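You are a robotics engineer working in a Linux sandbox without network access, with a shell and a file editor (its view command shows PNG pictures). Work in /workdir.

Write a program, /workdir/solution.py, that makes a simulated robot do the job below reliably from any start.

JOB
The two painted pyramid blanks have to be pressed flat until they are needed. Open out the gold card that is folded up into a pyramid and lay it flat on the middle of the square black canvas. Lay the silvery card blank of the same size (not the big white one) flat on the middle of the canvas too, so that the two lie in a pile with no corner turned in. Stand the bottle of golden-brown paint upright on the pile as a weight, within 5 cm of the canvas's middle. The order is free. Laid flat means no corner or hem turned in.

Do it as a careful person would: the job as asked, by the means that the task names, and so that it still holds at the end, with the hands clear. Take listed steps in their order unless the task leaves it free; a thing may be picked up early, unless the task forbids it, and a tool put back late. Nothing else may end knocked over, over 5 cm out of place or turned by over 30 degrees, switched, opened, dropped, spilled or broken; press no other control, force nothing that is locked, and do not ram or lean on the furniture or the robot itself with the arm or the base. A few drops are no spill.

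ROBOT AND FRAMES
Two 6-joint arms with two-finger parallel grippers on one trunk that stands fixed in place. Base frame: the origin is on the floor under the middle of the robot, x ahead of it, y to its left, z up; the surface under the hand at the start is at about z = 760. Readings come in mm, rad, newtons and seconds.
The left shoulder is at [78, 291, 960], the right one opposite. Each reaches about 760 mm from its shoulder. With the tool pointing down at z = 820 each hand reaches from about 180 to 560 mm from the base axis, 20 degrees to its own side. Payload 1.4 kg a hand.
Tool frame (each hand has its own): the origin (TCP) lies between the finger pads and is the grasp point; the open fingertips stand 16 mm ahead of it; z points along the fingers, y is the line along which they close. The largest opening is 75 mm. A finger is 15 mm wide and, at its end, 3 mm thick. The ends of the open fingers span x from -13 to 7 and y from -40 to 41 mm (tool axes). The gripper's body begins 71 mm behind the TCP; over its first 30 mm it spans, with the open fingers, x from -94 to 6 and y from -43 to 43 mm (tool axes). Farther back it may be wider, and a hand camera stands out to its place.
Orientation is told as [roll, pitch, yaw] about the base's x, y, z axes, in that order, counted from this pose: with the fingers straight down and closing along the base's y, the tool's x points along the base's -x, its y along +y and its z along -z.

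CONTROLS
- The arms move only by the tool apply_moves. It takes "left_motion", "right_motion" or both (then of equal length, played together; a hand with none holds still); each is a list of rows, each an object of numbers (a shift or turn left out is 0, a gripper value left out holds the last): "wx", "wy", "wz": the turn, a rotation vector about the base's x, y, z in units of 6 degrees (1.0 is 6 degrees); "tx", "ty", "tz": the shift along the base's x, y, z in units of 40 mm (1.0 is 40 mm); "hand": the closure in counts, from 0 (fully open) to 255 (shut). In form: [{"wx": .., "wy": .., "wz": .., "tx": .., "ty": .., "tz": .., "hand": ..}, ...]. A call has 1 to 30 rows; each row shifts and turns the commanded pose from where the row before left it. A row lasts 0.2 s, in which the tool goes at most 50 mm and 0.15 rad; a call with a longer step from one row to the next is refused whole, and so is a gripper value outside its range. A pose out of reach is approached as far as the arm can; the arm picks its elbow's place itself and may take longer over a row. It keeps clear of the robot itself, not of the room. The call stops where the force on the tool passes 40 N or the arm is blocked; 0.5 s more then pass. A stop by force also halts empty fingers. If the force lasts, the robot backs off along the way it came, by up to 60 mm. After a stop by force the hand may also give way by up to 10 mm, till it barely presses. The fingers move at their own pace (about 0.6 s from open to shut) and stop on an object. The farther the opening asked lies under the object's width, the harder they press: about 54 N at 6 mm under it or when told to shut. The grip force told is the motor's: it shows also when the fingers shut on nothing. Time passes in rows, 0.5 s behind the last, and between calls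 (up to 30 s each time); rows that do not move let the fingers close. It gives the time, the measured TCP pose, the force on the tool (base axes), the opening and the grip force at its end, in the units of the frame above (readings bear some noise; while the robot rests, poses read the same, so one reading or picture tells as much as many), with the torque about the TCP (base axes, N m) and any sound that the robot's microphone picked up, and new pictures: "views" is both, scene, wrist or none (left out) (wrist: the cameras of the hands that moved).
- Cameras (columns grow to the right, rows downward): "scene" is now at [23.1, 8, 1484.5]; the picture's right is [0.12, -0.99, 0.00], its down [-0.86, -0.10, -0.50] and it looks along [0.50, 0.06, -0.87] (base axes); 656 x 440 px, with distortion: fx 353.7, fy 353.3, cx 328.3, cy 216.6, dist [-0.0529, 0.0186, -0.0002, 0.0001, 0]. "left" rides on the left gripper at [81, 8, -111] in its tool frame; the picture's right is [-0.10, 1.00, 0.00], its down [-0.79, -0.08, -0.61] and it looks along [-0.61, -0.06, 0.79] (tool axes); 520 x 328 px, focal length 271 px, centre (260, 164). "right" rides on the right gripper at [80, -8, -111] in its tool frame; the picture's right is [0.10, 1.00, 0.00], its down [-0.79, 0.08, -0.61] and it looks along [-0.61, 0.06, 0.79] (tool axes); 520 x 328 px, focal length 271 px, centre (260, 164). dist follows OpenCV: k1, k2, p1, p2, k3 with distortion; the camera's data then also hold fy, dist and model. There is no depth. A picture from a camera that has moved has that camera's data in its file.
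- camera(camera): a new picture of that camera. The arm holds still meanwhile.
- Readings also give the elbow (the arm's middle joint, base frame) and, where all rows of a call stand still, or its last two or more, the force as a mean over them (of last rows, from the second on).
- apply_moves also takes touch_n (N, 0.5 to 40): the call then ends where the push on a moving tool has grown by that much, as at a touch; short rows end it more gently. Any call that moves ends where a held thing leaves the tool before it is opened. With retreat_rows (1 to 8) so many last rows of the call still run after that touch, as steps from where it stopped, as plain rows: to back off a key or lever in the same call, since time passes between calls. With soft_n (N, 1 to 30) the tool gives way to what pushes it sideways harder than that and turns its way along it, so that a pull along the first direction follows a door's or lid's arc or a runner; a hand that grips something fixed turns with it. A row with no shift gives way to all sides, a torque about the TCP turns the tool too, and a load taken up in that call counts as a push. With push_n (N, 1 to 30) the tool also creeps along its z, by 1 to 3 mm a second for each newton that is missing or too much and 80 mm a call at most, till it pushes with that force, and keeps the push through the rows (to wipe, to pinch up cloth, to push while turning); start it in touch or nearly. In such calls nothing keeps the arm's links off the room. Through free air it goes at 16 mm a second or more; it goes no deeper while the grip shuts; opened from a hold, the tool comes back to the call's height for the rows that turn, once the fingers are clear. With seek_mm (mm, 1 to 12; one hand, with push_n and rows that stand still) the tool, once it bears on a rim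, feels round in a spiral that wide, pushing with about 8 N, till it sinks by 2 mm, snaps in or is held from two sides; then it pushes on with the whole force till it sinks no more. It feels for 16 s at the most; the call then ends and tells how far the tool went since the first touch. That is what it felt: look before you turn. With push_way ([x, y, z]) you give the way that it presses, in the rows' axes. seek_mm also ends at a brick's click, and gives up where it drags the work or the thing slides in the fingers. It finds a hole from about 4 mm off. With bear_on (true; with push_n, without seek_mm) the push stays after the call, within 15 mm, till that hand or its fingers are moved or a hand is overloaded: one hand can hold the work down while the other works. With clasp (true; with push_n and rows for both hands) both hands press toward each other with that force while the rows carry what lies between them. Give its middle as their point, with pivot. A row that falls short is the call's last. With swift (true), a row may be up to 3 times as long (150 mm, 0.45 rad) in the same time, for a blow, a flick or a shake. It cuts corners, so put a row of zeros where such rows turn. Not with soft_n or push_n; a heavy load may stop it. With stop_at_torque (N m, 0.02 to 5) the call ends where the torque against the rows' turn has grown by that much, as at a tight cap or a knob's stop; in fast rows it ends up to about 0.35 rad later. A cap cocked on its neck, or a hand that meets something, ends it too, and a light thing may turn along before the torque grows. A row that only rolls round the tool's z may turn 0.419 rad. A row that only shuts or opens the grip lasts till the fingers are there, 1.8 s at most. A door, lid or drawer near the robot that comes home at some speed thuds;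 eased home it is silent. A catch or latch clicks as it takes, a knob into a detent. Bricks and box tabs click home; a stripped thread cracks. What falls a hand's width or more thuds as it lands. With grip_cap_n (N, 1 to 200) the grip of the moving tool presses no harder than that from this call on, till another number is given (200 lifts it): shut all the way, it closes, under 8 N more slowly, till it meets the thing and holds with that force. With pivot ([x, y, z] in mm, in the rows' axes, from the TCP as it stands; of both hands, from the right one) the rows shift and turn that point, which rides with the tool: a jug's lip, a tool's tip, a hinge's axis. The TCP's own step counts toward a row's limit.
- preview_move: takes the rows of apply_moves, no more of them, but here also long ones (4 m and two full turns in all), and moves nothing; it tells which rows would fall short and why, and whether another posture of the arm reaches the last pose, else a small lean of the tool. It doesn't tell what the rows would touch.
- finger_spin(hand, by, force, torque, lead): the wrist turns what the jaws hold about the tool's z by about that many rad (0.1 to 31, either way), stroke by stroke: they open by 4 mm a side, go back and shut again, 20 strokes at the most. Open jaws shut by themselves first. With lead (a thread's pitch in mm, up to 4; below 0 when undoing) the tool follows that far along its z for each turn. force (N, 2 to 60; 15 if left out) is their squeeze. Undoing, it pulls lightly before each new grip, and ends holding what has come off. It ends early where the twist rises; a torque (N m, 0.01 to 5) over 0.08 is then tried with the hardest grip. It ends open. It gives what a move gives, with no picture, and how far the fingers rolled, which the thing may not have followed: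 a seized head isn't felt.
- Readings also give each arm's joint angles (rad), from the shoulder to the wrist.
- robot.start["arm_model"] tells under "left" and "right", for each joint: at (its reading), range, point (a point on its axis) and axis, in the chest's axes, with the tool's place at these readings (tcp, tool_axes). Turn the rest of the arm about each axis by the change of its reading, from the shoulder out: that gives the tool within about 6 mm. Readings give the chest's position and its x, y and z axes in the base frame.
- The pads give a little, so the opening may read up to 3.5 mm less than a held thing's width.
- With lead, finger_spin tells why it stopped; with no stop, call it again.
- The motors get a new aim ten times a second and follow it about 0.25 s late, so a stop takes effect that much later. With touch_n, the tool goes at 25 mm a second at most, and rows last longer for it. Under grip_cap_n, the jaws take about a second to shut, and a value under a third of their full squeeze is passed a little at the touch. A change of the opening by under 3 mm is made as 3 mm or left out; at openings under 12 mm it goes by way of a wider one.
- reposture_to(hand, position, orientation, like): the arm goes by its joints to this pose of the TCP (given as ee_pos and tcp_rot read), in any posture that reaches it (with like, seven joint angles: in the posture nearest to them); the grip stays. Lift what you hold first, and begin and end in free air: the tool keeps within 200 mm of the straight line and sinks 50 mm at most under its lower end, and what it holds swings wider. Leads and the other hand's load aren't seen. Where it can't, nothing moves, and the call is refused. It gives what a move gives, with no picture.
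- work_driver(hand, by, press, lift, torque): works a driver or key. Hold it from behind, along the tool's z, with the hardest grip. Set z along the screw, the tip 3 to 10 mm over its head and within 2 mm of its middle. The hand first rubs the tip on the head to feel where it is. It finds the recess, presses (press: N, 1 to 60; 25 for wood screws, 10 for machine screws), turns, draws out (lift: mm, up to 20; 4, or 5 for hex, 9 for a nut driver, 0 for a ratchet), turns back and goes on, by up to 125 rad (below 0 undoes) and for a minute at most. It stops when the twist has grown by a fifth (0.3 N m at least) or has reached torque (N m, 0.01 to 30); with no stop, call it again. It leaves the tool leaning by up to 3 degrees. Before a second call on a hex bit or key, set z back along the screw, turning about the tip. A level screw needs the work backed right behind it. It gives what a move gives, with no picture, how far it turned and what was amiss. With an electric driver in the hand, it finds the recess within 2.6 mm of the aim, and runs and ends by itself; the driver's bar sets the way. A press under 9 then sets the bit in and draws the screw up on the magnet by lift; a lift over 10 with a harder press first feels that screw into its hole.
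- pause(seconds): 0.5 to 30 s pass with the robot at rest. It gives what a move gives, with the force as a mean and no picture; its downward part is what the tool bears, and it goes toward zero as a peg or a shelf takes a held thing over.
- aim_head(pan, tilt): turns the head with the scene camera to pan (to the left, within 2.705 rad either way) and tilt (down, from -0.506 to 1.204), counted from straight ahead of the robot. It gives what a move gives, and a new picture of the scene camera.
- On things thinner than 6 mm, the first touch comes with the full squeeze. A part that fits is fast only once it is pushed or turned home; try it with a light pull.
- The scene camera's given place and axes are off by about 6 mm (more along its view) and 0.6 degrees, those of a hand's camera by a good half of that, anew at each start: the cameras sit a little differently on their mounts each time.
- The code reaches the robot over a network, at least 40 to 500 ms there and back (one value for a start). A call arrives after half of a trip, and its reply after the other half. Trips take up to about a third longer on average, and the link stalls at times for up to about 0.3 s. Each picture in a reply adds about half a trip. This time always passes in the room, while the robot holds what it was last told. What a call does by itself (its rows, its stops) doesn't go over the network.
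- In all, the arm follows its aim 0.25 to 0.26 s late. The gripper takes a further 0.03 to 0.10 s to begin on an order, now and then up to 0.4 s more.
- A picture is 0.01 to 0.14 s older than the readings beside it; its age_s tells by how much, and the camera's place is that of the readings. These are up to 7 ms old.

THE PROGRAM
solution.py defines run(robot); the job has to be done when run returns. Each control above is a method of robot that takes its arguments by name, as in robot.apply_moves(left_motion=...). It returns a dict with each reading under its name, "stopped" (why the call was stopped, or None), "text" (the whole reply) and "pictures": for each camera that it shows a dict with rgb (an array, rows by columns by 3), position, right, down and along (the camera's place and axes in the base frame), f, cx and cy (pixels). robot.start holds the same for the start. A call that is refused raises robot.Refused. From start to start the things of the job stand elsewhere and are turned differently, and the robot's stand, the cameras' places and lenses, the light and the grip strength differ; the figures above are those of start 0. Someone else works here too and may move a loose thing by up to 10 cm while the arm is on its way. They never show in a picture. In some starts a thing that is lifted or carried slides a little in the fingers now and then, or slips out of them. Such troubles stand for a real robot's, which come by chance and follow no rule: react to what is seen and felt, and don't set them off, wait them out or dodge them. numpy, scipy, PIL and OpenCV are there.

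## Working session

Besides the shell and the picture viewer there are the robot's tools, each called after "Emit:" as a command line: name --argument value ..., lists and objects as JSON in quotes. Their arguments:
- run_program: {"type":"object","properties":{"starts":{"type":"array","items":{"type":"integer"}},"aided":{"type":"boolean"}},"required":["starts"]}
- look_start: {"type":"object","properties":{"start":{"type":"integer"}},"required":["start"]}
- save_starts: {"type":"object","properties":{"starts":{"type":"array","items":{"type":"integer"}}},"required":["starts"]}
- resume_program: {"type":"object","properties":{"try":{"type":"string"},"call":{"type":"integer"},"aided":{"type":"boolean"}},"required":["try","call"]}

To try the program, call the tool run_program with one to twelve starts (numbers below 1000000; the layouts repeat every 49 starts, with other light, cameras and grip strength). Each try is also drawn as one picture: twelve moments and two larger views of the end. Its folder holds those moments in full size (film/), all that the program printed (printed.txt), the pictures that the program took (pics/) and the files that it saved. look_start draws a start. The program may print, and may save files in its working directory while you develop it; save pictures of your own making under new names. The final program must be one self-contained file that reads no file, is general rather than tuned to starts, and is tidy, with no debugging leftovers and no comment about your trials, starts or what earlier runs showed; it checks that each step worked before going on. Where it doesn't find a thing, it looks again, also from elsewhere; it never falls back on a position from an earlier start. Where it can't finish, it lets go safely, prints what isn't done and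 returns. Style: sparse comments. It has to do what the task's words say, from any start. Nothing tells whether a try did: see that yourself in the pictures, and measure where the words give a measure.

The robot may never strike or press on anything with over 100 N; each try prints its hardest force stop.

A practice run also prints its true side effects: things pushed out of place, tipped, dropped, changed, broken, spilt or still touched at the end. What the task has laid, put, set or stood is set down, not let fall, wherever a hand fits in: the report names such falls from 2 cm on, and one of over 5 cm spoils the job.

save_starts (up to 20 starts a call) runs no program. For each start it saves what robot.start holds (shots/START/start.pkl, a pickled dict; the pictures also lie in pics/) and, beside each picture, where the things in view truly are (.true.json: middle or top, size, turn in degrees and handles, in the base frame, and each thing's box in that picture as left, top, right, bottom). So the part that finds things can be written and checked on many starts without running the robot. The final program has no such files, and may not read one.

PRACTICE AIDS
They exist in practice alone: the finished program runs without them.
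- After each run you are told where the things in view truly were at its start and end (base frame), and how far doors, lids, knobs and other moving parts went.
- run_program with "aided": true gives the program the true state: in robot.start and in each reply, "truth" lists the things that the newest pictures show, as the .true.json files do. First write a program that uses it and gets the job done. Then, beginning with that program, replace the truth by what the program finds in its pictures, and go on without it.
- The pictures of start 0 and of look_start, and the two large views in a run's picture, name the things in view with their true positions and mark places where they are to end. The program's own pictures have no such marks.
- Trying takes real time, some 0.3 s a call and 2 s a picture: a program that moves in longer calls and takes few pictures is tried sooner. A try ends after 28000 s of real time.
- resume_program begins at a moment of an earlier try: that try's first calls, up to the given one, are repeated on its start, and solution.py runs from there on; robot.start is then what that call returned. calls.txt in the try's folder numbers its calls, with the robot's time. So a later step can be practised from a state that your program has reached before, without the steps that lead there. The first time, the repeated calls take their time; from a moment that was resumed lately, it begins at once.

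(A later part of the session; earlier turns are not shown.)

Emit:
run_program --starts '[197,198,199,200,201,202,203,204,205,206,208,209]'

```text
start 197: the program ran to its end; ended at 192 s after 102 calls; force stops 0; side effects: none; picture: runs/068_start197/film.png
truly, at the start (base frame, mm): folded gold pyramid middle [726.0, 142.0, 792.0], its own corners [[603.0, 150.0, 767.0], [603.0, 141.0, 767.0], [789.0, 32.0, 762.0], [795.0, 248.0, 762.0]], 73% lying open; middle of the canvas top [378.0, 105.0, 775.0], turned -94.0 degrees; top silver blank middle [672.0, 139.0, 764.0], its own corners [[774.0, 1.0, 764.0], [828.0, 210.0, 761.0], [615.0, 264.0, 767.0], [558.0, 59.0, 766.0]], 100% lying open; gold paint bottle middle [594.0, -261.0, 807.0], turned -169.0 degrees; black canvas panel middle [378.0, 105.0, 768.0], turned -94.0 degrees; big white pyramid blank middle [564.0, 436.0, 761.0], its own corners [[425.0, 594.0, 762.0], [361.0, 334.0, 761.0], [656.0, 286.0, 764.0], [698.0, 545.0, 765.0]], 100% lying open; dial middle [290.0, -470.0, 808.0], turned to 0.0 degrees (shut 0.0, open 355.0); kitchen timer middle [290.0, -470.0, 777.0], turned 100.0 degrees
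truly, at the end (base frame, mm): folded gold pyramid middle [380.0, 118.0, 778.0], its own corners [[212.0, 130.0, 779.0], [339.0, -45.0, 780.0], [513.0, 81.0, 781.0], [387.0, 256.0, 782.0]], 100% lying open; middle of the canvas top [378.0, 105.0, 775.0], turned -94.0 degrees; top silver blank middle [374.0, 97.0, 777.0], its own corners [[539.0, 52.0, 777.0], [451.0, 250.0, 778.0], [251.0, 159.0, 778.0], [333.0, -37.0, 779.0]], 100% lying open; gold paint bottle middle [378.0, 98.0, 824.0], turned -121.0 degrees; small spray bottle trigger middle [321.0, -649.0, 940.0], turned to -0.0 degrees (shut 0.0, open 20.0); dial middle [290.0, -470.0, 808.0], turned to 0.0 degrees (shut 0.0, open 355.0); small spray bottle middle [310.0, -620.0, 872.0], turned 110.0 degrees; kitchen timer middle [290.0, -470.0, 777.0], turned 100.0 degrees; brush rinsing jar middle [450.0, -500.0, 807.0], turned 90.0 degrees; big white pyramid blank middle [564.0, 436.0, 761.0], its own corners [[425.0, 594.0, 762.0], [361.0, 334.0, 761.0], [656.0, 286.0, 764.0], [698.0, 545.0, 765.0]], 100% lying open; gold paint cap middle [378.0, 98.0, 866.0], turned -121.0 degrees; sponge middle [550.0, -610.0, 775.0]; dish of gold paint middle [590.0, -380.0, 774.0], turned 90.0 degrees
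truly, parts that move: dial turns from 0 (shut) to 355 (open) degrees: 0 at the start, 0 to 0 on the way, 0 at the end; small spray bottle trigger turns from 0 (shut) to 20 (open) degrees: -0 at the start, -0 to -0 on the way, -0 at the end
Done.

start 198: the program ran to its end; ended at 212 s after 132 calls; force stops 0; side effects: none; picture: runs/068_start198/film.png
truly, at the start (base frame, mm): folded gold pyramid middle [726.0, 192.0, 792.0], its own corners [[603.0, 200.0, 767.0], [603.0, 191.0, 767.0], [789.0, 82.0, 762.0], [795.0, 298.0, 762.0]], 73% lying open; middle of the canvas top [381.0, 165.0, 775.0], turned -99.0 degrees; top silver blank middle [672.0, 189.0, 764.0], its own corners [[774.0, 51.0, 764.0], [828.0, 260.0, 761.0], [615.0, 313.0, 767.0], [558.0, 109.0, 766.0]], 100% lying open; gold paint bottle middle [715.0, -106.0, 807.0], turned -68.0 degrees; black canvas panel middle [381.0, 165.0, 768.0], turned -99.0 degrees
truly, at the end (base frame, mm): folded gold pyramid middle [376.0, 172.0, 778.0], its own corners [[212.0, 208.0, 779.0], [313.0, 17.0, 780.0], [503.0, 118.0, 781.0], [403.0, 308.0, 782.0]], 100% lying open; middle of the canvas top [381.0, 165.0, 775.0], turned -99.0 degrees; top silver blank middle [375.0, 158.0, 777.0], its own corners [[536.0, 102.0, 777.0], [463.0, 306.0, 777.0], [257.0, 229.0, 778.0], [325.0, 27.0, 779.0]], 100% lying open; gold paint bottle middle [373.0, 156.0, 824.0], turned -28.0 degrees; small spray bottle middle [310.0, -570.0, 872.0], turned 110.0 degrees; dial middle [290.0, -420.0, 808.0], turned to 0.0 degrees (shut 0.0, open 355.0); kitchen timer middle [290.0, -420.0, 777.0], turned 100.0 degrees; brush rinsing jar middle [450.0, -450.0, 807.0], turned 90.0 degrees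; gold paint cap middle [373.0, 156.0, 866.0], turned -28.0 degrees; sponge middle [550.0, -560.0, 775.0]; big white pyramid blank middle [564.0, 486.0, 761.0], its own corners [[426.0, 644.0, 762.0], [361.0, 384.0, 761.0], [656.0, 336.0, 764.0], [698.0, 595.0, 765.0]], 100% lying open; black canvas panel middle [381.0, 165.0, 768.0], turned -99.0 degrees; dish of gold paint middle [590.0, -330.0, 774.0], turned 90.0 degrees
truly, parts that move: dial turns from 0 (shut) to 355 (open) degrees: 0 at the start, 0 to 0 on the way, 0 at the end
Done.

start 199: the program ran to its end; ended at 201 s after 124 calls; force stops 0; side effects: none; picture: runs/068_start199/film.png
truly, at the start (base frame, mm): folded gold pyramid middle [726.0, 92.0, 792.0], its own corners [[603.0, 100.0, 767.0], [603.0, 91.0, 767.0], [789.0, -18.0, 762.0], [795.0, 198.0, 762.0]], 73% lying open; middle of the canvas top [353.0, 15.0, 775.0], turned 13.0 degrees; top silver blank middle [672.0, 89.0, 764.0], its own corners [[774.0, -49.0, 764.0], [828.0, 160.0, 761.0], [615.0, 214.0, 767.0], [558.0, 9.0, 766.0]], 100% lying open; gold paint bottle middle [692.0, -254.0, 807.0], turned -77.0 degrees; black canvas panel middle [353.0, 15.0, 768.0], turned 13.0 degrees
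truly, at the end (base frame, mm): folded gold pyramid middle [348.0, 11.0, 777.0], its own corners [[180.0, 1.0, 778.0], [328.0, -156.0, 780.0], [485.0, -9.0, 781.0], [338.0, 148.0, 782.0]], 100% lying open; middle of the canvas top [353.0, 15.0, 775.0], turned 13.0 degrees; top silver blank middle [340.0, 8.0, 776.0], its own corners [[510.0, -9.0, 777.0], [391.0, 172.0, 777.0], [209.0, 49.0, 778.0], [323.0, -131.0, 779.0]], 100% lying open; gold paint bottle middle [354.0, 4.0, 824.0], turned -31.0 degrees; dial middle [290.0, -520.0, 808.0], turned to 0.0 degrees (shut 0.0, open 355.0); kitchen timer middle [290.0, -520.0, 777.0], turned 100.0 degrees; small spray bottle middle [310.0, -670.0, 872.0], turned 110.0 degrees; brush rinsing jar middle [450.0, -550.0, 807.0], turned 90.0 degrees; dish of white glue middle [515.0, 675.0, 774.0], turned 90.0 degrees; big white pyramid blank middle [564.0, 386.0, 761.0], its own corners [[425.0, 544.0, 762.0], [361.0, 284.0, 761.0], [656.0, 236.0, 764.0], [698.0, 495.0, 765.0]], 100% lying open; dish of gold paint middle [590.0, -430.0, 774.0], turned 90.0 degrees; sponge middle [550.0, -660.0, 775.0]
truly, parts that move: dial turns from 0 (shut) to 355 (open) degrees: 0 at the start, 0 to 0 on the way, 0 at the end
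Done.

start 200: the program ran to its end; ended at 269 s after 152 calls; force stops 0; side effects: none; picture: runs/068_start200/film.png
truly, at the start (base frame, mm): folded gold pyramid middle [676.0, 92.0, 792.0], its own corners [[553.0, 100.0, 767.0], [553.0, 91.0, 767.0], [739.0, -18.0, 762.0], [745.0, 198.0, 762.0]], 73% lying open; middle of the canvas top [296.0, 1.0, 775.0], turned 78.0 degrees; top silver blank middle [622.0, 89.0, 764.0], its own corners [[724.0, -49.0, 764.0], [778.0, 160.0, 761.0], [565.0, 214.0, 767.0], [508.0, 9.0, 766.0]], 100% lying open; gold paint bottle middle [543.0, -156.0, 807.0], turned -41.0 degrees; black canvas panel middle [296.0, 1.0, 768.0], turned 78.0 degrees; gold paint cap middle [543.0, -156.0, 849.0], turned -41.0 degrees; big white pyramid blank middle [514.0, 386.0, 761.0], its own corners [[375.0, 544.0, 762.0], [311.0, 284.0, 761.0], [606.0, 236.0, 764.0], [648.0, 495.0, 765.0]], 100% lying open; dish of gold paint middle [540.0, -430.0, 774.0], turned 90.0 degrees
truly, at the end (base frame, mm): folded gold pyramid middle [295.0, -7.0, 777.0], its own corners [[167.0, -116.0, 776.0], [379.0, -152.0, 778.0], [415.0, 60.0, 781.0], [203.0, 96.0, 782.0]], 100% lying open; middle of the canvas top [296.0, 1.0, 775.0], turned 78.0 degrees; top silver blank middle [291.0, -6.0, 777.0], its own corners [[453.0, 52.0, 777.0], [267.0, 163.0, 778.0], [156.0, -26.0, 778.0], [336.0, -139.0, 779.0]], 100% lying open; gold paint bottle middle [293.0, -17.0, 824.0], turned -5.0 degrees; dial middle [240.0, -520.0, 808.0], turned to 0.0 degrees (shut 0.0, open 355.0); kitchen timer middle [240.0, -520.0, 777.0], turned 100.0 degrees; small spray bottle middle [260.0, -670.0, 872.0], turned 110.0 degrees; brush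 rinsing jar middle [400.0, -550.0, 807.0], turned 90.0 degrees; dish of gold paint middle [540.0, -430.0, 774.0], turned 90.0 degrees; big white pyramid blank middle [514.0, 386.0, 761.0], its own corners [[375.0, 544.0, 762.0], [311.0, 284.0, 761.0], [606.0, 236.0, 764.0], [648.0, 495.0, 765.0]], 100% lying open; dish of white glue middle [465.0, 675.0, 774.0], turned 90.0 degrees; sponge middle [500.0, -660.0, 775.0]
truly, parts that move: dial turns from 0 (shut) to 355 (open) degrees: 0 at the start, 0 to 0 on the way, 0 at the end
Done.

start 201: the program ran to its end; ended at 318 s after 171 calls; force stops 0; side effects: none; picture: runs/068_start201/film.png
truly, at the start (base frame, mm): folded gold pyramid middle [726.0, 142.0, 789.0], its own corners [[602.0, 151.0, 762.0], [602.0, 139.0, 763.0], [789.0, 32.0, 760.0], [795.0, 248.0, 760.0]], 75% lying open; middle of the canvas top [415.0, 56.0, 775.0], turned -92.0 degrees; top silver blank middle [672.0, 139.0, 761.0], its own corners [[774.0, 1.0, 761.0], [828.0, 210.0, 760.0], [615.0, 263.0, 763.0], [557.0, 59.0, 763.0]], 100% lying open; gold paint bottle middle [667.0, -150.0, 807.0], turned 116.0 degrees; black canvas panel middle [415.0, 56.0, 768.0], turned -92.0 degrees; dial middle [290.0, -470.0, 808.0], turned to 0.0 degrees (shut 0.0, open 355.0); gold paint cap middle [667.0, -150.0, 849.0], turned 116.0 degrees; big white pyramid blank middle [564.0, 436.0, 761.0], its own corners [[426.0, 594.0, 762.0], [361.0, 334.0, 761.0], [656.0, 286.0, 764.0], [698.0, 545.0, 765.0]], 100% lying open
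truly, at the end (base frame, mm): folded gold pyramid middle [422.0, 64.0, 777.0], its own corners [[261.0, 111.0, 779.0], [347.0, -87.0, 780.0], [544.0, 0.0, 781.0], [458.0, 197.0, 781.0]], 100% lying open; middle of the canvas top [415.0, 56.0, 775.0], turned -92.0 degrees; top silver blank middle [411.0, 54.0, 776.0], its own corners [[568.0, -16.0, 777.0], [512.0, 193.0, 777.0], [300.0, 135.0, 778.0], [351.0, -72.0, 779.0]], 100% lying open; gold paint bottle middle [407.0, 48.0, 824.0], turned 148.0 degrees; small spray bottle trigger middle [320.0, -649.0, 940.0], turned to -0.0 degrees (shut 0.0, open 20.0); dial middle [290.0, -470.0, 808.0], turned to 0.0 degrees (shut 0.0, open 355.0); small spray bottle middle [310.0, -620.0, 872.0], turned 110.0 degrees; kitchen timer middle [290.0, -470.0, 777.0], turned 100.0 degrees; brush rinsing jar middle [450.0, -500.0, 807.0], turned 90.0 degrees; big white pyramid blank middle [564.0, 436.0, 761.0], its own corners [[426.0, 594.0, 762.0], [361.0, 334.0, 761.0], [656.0, 286.0, 764.0], [698.0, 545.0, 765.0]], 100% lying open; sponge middle [550.0, -610.0, 775.0]; dish of gold paint middle [590.0, -380.0, 774.0], turned 90.0 degrees
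truly, parts that move: dial turns from 0 (shut) to 355 (open) degrees: 0 at the start, 0 to 0 on the way, 0 at the end; small spray bottle trigger turns from 0 (shut) to 20 (open) degrees: -0 at the start, -0 to -0 on the way, -0 at the end
Trouble: the silver card's corner was missed
Done.

start 202: the program ran to its end; ended at 226 s after 121 calls; force stops 0; side effects: none; picture: runs/068_start202/film.png
truly, at the start (base frame, mm): folded gold pyramid middle [726.0, 42.0, 792.0], its own corners [[603.0, 50.0, 767.0], [603.0, 41.0, 767.0], [789.0, -68.0, 762.0], [795.0, 148.0, 762.0]], 73% lying open; middle of the canvas top [327.0, 16.0, 775.0], turned 94.0 degrees; top silver blank middle [672.0, 39.0, 764.0], its own corners [[774.0, -99.0, 764.0], [828.0, 110.0, 761.0], [615.0, 163.0, 767.0], [558.0, -41.0, 766.0]], 100% lying open; gold paint bottle middle [647.0, -166.0, 807.0], turned 160.0 degrees; black canvas panel middle [327.0, 16.0, 768.0], turned 94.0 degrees; gold paint cap middle [647.0, -166.0, 849.0], turned 160.0 degrees
truly, at the end (base frame, mm): folded gold pyramid middle [332.0, 12.0, 777.0], its own corners [[165.0, -8.0, 778.0], [322.0, -156.0, 780.0], [469.0, 1.0, 781.0], [313.0, 148.0, 781.0]], 100% lying open; middle of the canvas top [327.0, 16.0, 775.0], turned 94.0 degrees; top silver blank middle [325.0, 7.0, 776.0], its own corners [[496.0, -2.0, 777.0], [368.0, 173.0, 778.0], [192.0, 42.0, 778.0], [314.0, -133.0, 779.0]], 100% lying open; gold paint bottle middle [324.0, 10.0, 824.0], turned -162.0 degrees; dial middle [290.0, -570.0, 808.0], turned to 0.0 degrees (shut 0.0, open 355.0); kitchen timer middle [290.0, -570.0, 777.0], turned 100.0 degrees; small spray bottle middle [310.0, -720.0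, 872.0], turned 110.0 degrees; brush rinsing jar middle [450.0, -600.0, 807.0], turned 90.0 degrees; strip of clear tape middle [423.0, 722.0, 809.0], its own corners [[451.0, 714.0, 808.0], [450.0, 733.0, 808.0], [394.0, 730.0, 810.0], [396.0, 711.0, 810.0]], 100% lying open; dish of white glue middle [515.0, 625.0, 774.0], turned 90.0 degrees; dish of gold paint middle [590.0, -480.0, 774.0], turned 90.0 degrees; tape rail middle [405.0, 770.0, 785.0], turned 90.0 degrees; big white pyramid blank middle [564.0, 336.0, 761.0], its own corners [[426.0, 494.0, 762.0], [361.0, 234.0, 761.0], [656.0, 186.0, 764.0], [698.0, 445.0, 765.0]], 100% lying open
truly, parts that move: dial turns from 0 (shut) to 355 (open) degrees: 0 at the start, 0 to 0 on the way, 0 at the end
Done.

start 203: the program ran to its end; ended at 216 s after 124 calls; force stops 0; side effects: none; picture: runs/068_start203/film.png
truly, at the start (base frame, mm): folded gold pyramid middle [676.0, 92.0, 792.0], its own corners [[553.0, 100.0, 767.0], [553.0, 91.0, 767.0], [739.0, -18.0, 762.0], [745.0, 198.0, 762.0]], 73% lying open; middle of the canvas top [285.0, 1.0, 775.0], turned -1.0 degrees; top silver blank middle [622.0, 89.0, 764.0], its own corners [[724.0, -49.0, 764.0], [778.0, 160.0, 761.0], [565.0, 214.0, 767.0], [508.0, 9.0, 766.0]], 100% lying open; gold paint bottle middle [703.0, -250.0, 807.0], turned -13.0 degrees; black canvas panel middle [285.0, 1.0, 768.0], turned -1.0 degrees; big white pyramid blank middle [514.0, 386.0, 761.0], its own corners [[375.0, 544.0, 762.0], [311.0, 284.0, 761.0], [606.0, 236.0, 764.0], [648.0, 495.0, 765.0]], 100% lying open; dish of gold paint middle [540.0, -430.0, 774.0], turned 90.0 degrees
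truly, at the end (base frame, mm): folded gold pyramid middle [278.0, -4.0, 777.0], its own corners [[122.0, -66.0, 780.0], [312.0, -168.0, 779.0], [414.0, 21.0, 781.0], [225.0, 123.0, 780.0]], 100% lying open; middle of the canvas top [285.0, 1.0, 775.0], turned -1.0 degrees; top silver blank middle [283.0, -11.0, 776.0], its own corners [[439.0, 58.0, 777.0], [247.0, 157.0, 777.0], [149.0, -40.0, 778.0], [336.0, -140.0, 779.0]], 100% lying open; gold paint bottle middle [272.0, -10.0, 824.0], turned 49.0 degrees; dial middle [240.0, -520.0, 808.0], turned to 0.0 degrees (shut 0.0, open 355.0); small spray bottle trigger middle [271.0, -699.0, 940.0], turned to -0.0 degrees (shut 0.0, open 20.0); kitchen timer middle [240.0, -520.0, 777.0], turned 100.0 degrees; small spray bottle middle [260.0, -670.0, 872.0], turned 110.0 degrees; brush rinsing jar middle [400.0, -550.0, 807.0], turned 90.0 degrees; dish of gold paint middle [540.0, -430.0, 774.0], turned 90.0 degrees; big white pyramid blank middle [514.0, 386.0, 761.0], its own corners [[375.0, 544.0, 762.0], [311.0, 284.0, 761.0], [606.0, 236.0, 764.0], [648.0, 495.0, 765.0]], 100% lying open; dish of white glue middle [465.0, 675.0, 774.0], turned 90.0 degrees; sponge middle [500.0, -660.0, 775.0]
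truly, parts that move: dial turns from 0 (shut) to 355 (open) degrees: 0 at the start, 0 to 0 on the way, 0 at the end; small spray bottle trigger turns from 0 (shut) to 20 (open) degrees: -0 at the start, -0 to -0 on the way, -0 at the end
Done.

start 204: the program ran to its end; ended at 238 s after 127 calls; force stops 0; side effects: none; picture: runs/068_start204/film.png
truly, at the start (base frame, mm): folded gold pyramid middle [676.0, 142.0, 792.0], its own corners [[553.0, 150.0, 767.0], [553.0, 141.0, 767.0], [739.0, 32.0, 762.0], [745.0, 248.0, 762.0]], 73% lying open; middle of the canvas top [303.0, 25.0, 775.0], turned -81.0 degrees; top silver blank middle [622.0, 139.0, 764.0], its own corners [[724.0, 1.0, 764.0], [778.0, 210.0, 761.0], [565.0, 264.0, 767.0], [508.0, 59.0, 766.0]], 100% lying open; gold paint bottle middle [622.0, -195.0, 807.0], turned 167.0 degrees; black canvas panel middle [303.0, 25.0, 768.0], turned -81.0 degrees; gold paint cap middle [622.0, -195.0, 849.0], turned 167.0 degrees; big white pyramid blank middle [514.0, 436.0, 761.0], its own corners [[375.0, 594.0, 762.0], [311.0, 334.0, 761.0], [606.0, 286.0, 764.0], [648.0, 545.0, 765.0]], 100% lying open; dial middle [240.0, -470.0, 808.0], turned to 0.0 degrees (shut 0.0, open 355.0)
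truly, at the end (base frame, mm): folded gold pyramid middle [310.0, 24.0, 778.0], its own corners [[142.0, 18.0, 779.0], [286.0, -142.0, 780.0], [446.0, 2.0, 781.0], [303.0, 162.0, 781.0]], 100% lying open; middle of the canvas top [303.0, 25.0, 775.0], turned -81.0 degrees; top silver blank middle [303.0, 21.0, 776.0], its own corners [[474.0, 22.0, 777.0], [337.0, 189.0, 777.0], [168.0, 49.0, 778.0], [300.0, -119.0, 779.0]], 100% lying open; gold paint bottle middle [302.0, 14.0, 824.0], turned -150.0 degrees; small spray bottle trigger middle [271.0, -649.0, 940.0], turned to -0.0 degrees (shut 0.0, open 20.0); dial middle [240.0, -470.0, 808.0], turned to 0.0 degrees (shut 0.0, open 355.0); small spray bottle middle [260.0, -620.0, 872.0], turned 110.0 degrees; kitchen timer middle [240.0, -470.0, 777.0], turned 100.0 degrees; brush rinsing jar middle [400.0, -500.0, 807.0], turned 90.0 degrees; sponge middle [500.0, -610.0, 775.0]; big white pyramid blank middle [514.0, 436.0, 761.0], its own corners [[375.0, 594.0, 762.0], [311.0, 334.0, 761.0], [606.0, 286.0, 764.0], [648.0, 545.0, 765.0]], 100% lying open; dish of gold paint middle [540.0, -380.0, 774.0], turned 90.0 degrees; dish of white glue middle [465.0, 725.0, 774.0], turned 90.0 degrees
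truly, parts that move: dial turns from 0 (shut) to 355 (open) degrees: 0 at the start, 0 to 0 on the way, 0 at the end; small spray bottle trigger turns from 0 (shut) to 20 (open) degrees: -0 at the start, -0 to -0 on the way, -0 at the end
Done.

start 205: the program ran to its end; ended at 267 s after 146 calls; force stops 0; side effects: none; picture: runs/068_start205/film.png
truly, at the start (base frame, mm): folded gold pyramid middle [726.0, 92.0, 792.0], its own corners [[603.0, 100.0, 767.0], [603.0, 91.0, 767.0], [789.0, -18.0, 762.0], [795.0, 198.0, 762.0]], 73% lying open; middle of the canvas top [362.0, -93.0, 775.0], turned -147.0 degrees; top silver blank middle [672.0, 89.0, 764.0], its own corners [[774.0, -49.0, 764.0], [828.0, 160.0, 761.0], [615.0, 213.0, 767.0], [558.0, 9.0, 766.0]], 100% lying open; gold paint bottle middle [681.0, -335.0, 807.0], turned -103.0 degrees; black canvas panel middle [362.0, -93.0, 768.0], turned -147.0 degrees; dial middle [290.0, -520.0, 808.0], turned to 0.0 degrees (shut 0.0, open 355.0); kitchen timer middle [290.0, -520.0, 777.0], turned 100.0 degrees; brush rinsing jar middle [450.0, -550.0, 807.0], turned 90.0 degrees; gold paint cap middle [681.0, -335.0, 849.0], turned -104.0 degrees; dish of gold paint middle [590.0, -430.0, 774.0], turned 90.0 degrees
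truly, at the end (base frame, mm): folded gold pyramid middle [375.0, -82.0, 777.0], its own corners [[225.0, -156.0, 776.0], [422.0, -243.0, 778.0], [509.0, -46.0, 780.0], [312.0, 41.0, 782.0]], 100% lying open; middle of the canvas top [362.0, -93.0, 775.0], turned -147.0 degrees; top silver blank middle [358.0, -85.0, 777.0], its own corners [[526.0, -122.0, 777.0], [429.0, 72.0, 778.0], [233.0, -28.0, 778.0], [325.0, -221.0, 780.0]], 100% lying open; gold paint bottle middle [356.0, -86.0, 824.0], turned -67.0 degrees; dial middle [290.0, -520.0, 808.0], turned to 0.0 degrees (shut 0.0, open 355.0); kitchen timer middle [290.0, -520.0, 777.0], turned 100.0 degrees; small spray bottle middle [310.0, -670.0, 872.0], turned 110.0 degrees; brush rinsing jar middle [450.0, -550.0, 807.0], turned 90.0 degrees; big white pyramid blank middle [564.0, 386.0, 761.0], its own corners [[426.0, 544.0, 762.0], [361.0, 284.0, 761.0], [656.0, 236.0, 764.0], [698.0, 495.0, 765.0]], 100% lying open; dish of gold paint middle [590.0, -430.0, 774.0], turned 90.0 degrees; dish of white glue middle [515.0, 675.0, 774.0], turned 90.0 degrees; gold paint cap middle [356.0, -86.0, 866.0], turned -67.0 degrees; sponge middle [550.0, -660.0, 775.0]
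truly, parts that move: dial turns from 0 (shut) to 355 (open) degrees: 0 at the start, 0 to 0 on the way, 0 at the end
Done.

start 206: the program ran to its end; ended at 226 s after 122 calls; force stops 0; side effects: none; picture: runs/068_start206/film.png
truly, at the start (base frame, mm): folded gold pyramid middle [726.0, 142.0, 792.0], its own corners [[603.0, 150.0, 767.0], [603.0, 141.0, 767.0], [789.0, 32.0, 762.0], [795.0, 248.0, 762.0]], 73% lying open; middle of the canvas top [312.0, -2.0, 775.0], turned -93.0 degrees; top silver blank middle [672.0, 139.0, 764.0], its own corners [[774.0, 1.0, 764.0], [828.0, 210.0, 761.0], [615.0, 264.0, 767.0], [558.0, 59.0, 766.0]], 100% lying open; gold paint bottle middle [762.0, -267.0, 807.0], turned -79.0 degrees; black canvas panel middle [312.0, -2.0, 768.0], turned -93.0 degrees; dial middle [290.0, -470.0, 808.0], turned to 0.0 degrees (shut 0.0, open 355.0); kitchen timer middle [290.0, -470.0, 777.0], turned 100.0 degrees; dish of gold paint middle [590.0, -380.0, 774.0], turned 90.0 degrees
truly, at the end (base frame, mm): folded gold pyramid middle [317.0, -2.0, 777.0], its own corners [[188.0, -110.0, 776.0], [400.0, -149.0, 778.0], [439.0, 63.0, 782.0], [227.0, 102.0, 781.0]], 100% lying open; middle of the canvas top [312.0, -2.0, 775.0], turned -93.0 degrees; top silver blank middle [308.0, -3.0, 776.0], its own corners [[464.0, 68.0, 777.0], [271.0, 165.0, 778.0], [174.0, -32.0, 778.0], [363.0, -132.0, 779.0]], 100% lying open; gold paint bottle middle [300.0, -1.0, 824.0], turned -17.0 degrees; small spray bottle trigger middle [321.0, -649.0, 940.0], turned to -0.0 degrees (shut 0.0, open 20.0); dial middle [290.0, -470.0, 808.0], turned to 0.0 degrees (shut 0.0, open 355.0); small spray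 bottle middle [310.0, -620.0, 872.0], turned 110.0 degrees; kitchen timer middle [290.0, -470.0, 777.0], turned 100.0 degrees; brush rinsing jar middle [450.0, -500.0, 807.0], turned 90.0 degrees; sponge middle [550.0, -610.0, 775.0]; big white pyramid blank middle [564.0, 436.0, 761.0], its own corners [[425.0, 594.0, 762.0], [361.0, 334.0, 761.0], [656.0, 286.0, 764.0], [698.0, 545.0, 765.0]], 100% lying open; dish of gold paint middle [590.0, -380.0, 774.0], turned 90.0 degrees
truly, parts that move: dial turns from 0 (shut) to 355 (open) degrees: 0 at the start, 0 to 0 on the way, 0 at the end; small spray bottle trigger turns from 0 (shut) to 20 (open) degrees: -0 at the start, -0 to -0 on the way, -0 at the end
Done.

start 208: the program ran to its end; ended at 303 s after 150 calls; force stops 0; side effects: none; picture: runs/068_start208/film.png
truly, at the start (base frame, mm): folded gold pyramid middle [676.0, 92.0, 792.0], its own corners [[553.0, 100.0, 767.0], [553.0, 91.0, 767.0], [739.0, -18.0, 762.0], [745.0, 198.0, 762.0]], 73% lying open; middle of the canvas top [269.0, 28.0, 775.0], turned 90.0 degrees; top silver blank middle [622.0, 89.0, 764.0], its own corners [[724.0, -49.0, 764.0], [778.0, 160.0, 761.0], [565.0, 213.0, 767.0], [508.0, 9.0, 766.0]], 100% lying open; gold paint bottle middle [485.0, -202.0, 807.0], turned -149.0 degrees; black canvas panel middle [269.0, 28.0, 768.0], turned 90.0 degrees; gold paint cap middle [485.0, -202.0, 849.0], turned -149.0 degrees
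truly, at the end (base frame, mm): folded gold pyramid middle [262.0, 26.0, 778.0], its own corners [[99.0, -18.0, 779.0], [276.0, -142.0, 780.0], [400.0, 35.0, 782.0], [223.0, 158.0, 781.0]], 100% lying open; middle of the canvas top [269.0, 28.0, 775.0], turned 90.0 degrees; top silver blank middle [265.0, 24.0, 776.0], its own corners [[432.0, 62.0, 777.0], [262.0, 196.0, 778.0], [128.0, 22.0, 778.0], [293.0, -113.0, 778.0]], 100% lying open; gold paint bottle middle [252.0, 38.0, 824.0], turned -103.0 degrees; dial middle [240.0, -520.0, 808.0], turned to 0.0 degrees (shut 0.0, open 355.0); kitchen timer middle [240.0, -520.0, 777.0], turned 100.0 degrees; small spray bottle middle [260.0, -670.0, 872.0], turned 110.0 degrees; brush rinsing jar middle [400.0, -550.0, 807.0], turned 90.0 degrees; big white pyramid blank middle [514.0, 386.0, 761.0], its own corners [[376.0, 544.0, 762.0], [311.0, 284.0, 761.0], [606.0, 236.0, 764.0], [648.0, 495.0, 765.0]], 100% lying open; dish of gold paint middle [540.0, -430.0, 774.0], turned 90.0 degrees; dish of white glue middle [465.0, 675.0, 774.0], turned 90.0 degrees; sponge middle [500.0, -660.0, 775.0]
truly, parts that move: dial turns from 0 (shut) to 355 (open) degrees: 0 at the start, 0 to 0 on the way, 0 at the end; small spray bottle trigger turns from 0 (shut) to 20 (open) degrees: -0 at the start, -0 to -0 on the way, -0 at the end
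Done.

start 209: the program ran to its end; ended at 218 s after 128 calls; force stops 0; side effects: none; picture: runs/068_start209/film.png
truly, at the start (base frame, mm): folded gold pyramid middle [726.0, 142.0, 792.0], its own corners [[603.0, 150.0, 767.0], [603.0, 141.0, 767.0], [789.0, 32.0, 762.0], [795.0, 248.0, 762.0]], 73% lying open; middle of the canvas top [387.0, 95.0, 775.0], turned -2.0 degrees; top silver blank middle [672.0, 139.0, 764.0], its own corners [[774.0, 1.0, 764.0], [828.0, 210.0, 761.0], [615.0, 264.0, 767.0], [558.0, 59.0, 766.0]], 100% lying open; gold paint bottle middle [747.0, -178.0, 807.0], turned -55.0 degrees; black canvas panel middle [387.0, 95.0, 768.0], turned -2.0 degrees; dial middle [290.0, -470.0, 808.0], turned to 0.0 degrees (shut 0.0, open 355.0); kitchen timer middle [290.0, -470.0, 777.0], turned 100.0 degrees
truly, at the end (base frame, mm): folded gold pyramid middle [392.0, 92.0, 777.0], its own corners [[224.0, 100.0, 776.0], [356.0, -72.0, 778.0], [526.0, 60.0, 782.0], [395.0, 230.0, 782.0]], 100% lying open; middle of the canvas top [387.0, 95.0, 775.0], turned -2.0 degrees; top silver blank middle [373.0, 89.0, 777.0], its own corners [[528.0, 16.0, 777.0], [476.0, 226.0, 778.0], [264.0, 171.0, 778.0], [311.0, -37.0, 780.0]], 100% lying open; gold paint bottle middle [380.0, 88.0, 824.0], turned -15.0 degrees; small spray bottle trigger middle [321.0, -649.0, 940.0], turned to -0.0 degrees (shut 0.0, open 20.0); dial middle [290.0, -470.0, 808.0], turned to 0.0 degrees (shut 0.0, open 355.0); small spray bottle middle [310.0, -620.0, 872.0], turned 110.0 degrees; kitchen timer middle [290.0, -470.0, 777.0], turned 100.0 degrees; brush rinsing jar middle [450.0, -500.0, 807.0], turned 90.0 degrees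; big white pyramid blank middle [564.0, 436.0, 761.0], its own corners [[425.0, 594.0, 762.0], [361.0, 334.0, 761.0], [656.0, 286.0, 764.0], [698.0, 545.0, 765.0]], 100% lying open; sponge middle [550.0, -610.0, 775.0]; gold paint cap middle [380.0, 88.0, 866.0], turned -15.0 degrees; dish of gold paint middle [590.0, -380.0, 774.0], turned 90.0 degrees
truly, parts that move: dial turns from 0 (shut) to 355 (open) degrees: 0 at the start, 0 to 0 on the way, 0 at the end; small spray bottle trigger turns from 0 (shut) to 20 (open) degrees: -0 at the start, -0 to -0 on the way, -0 at the end
Done.
```

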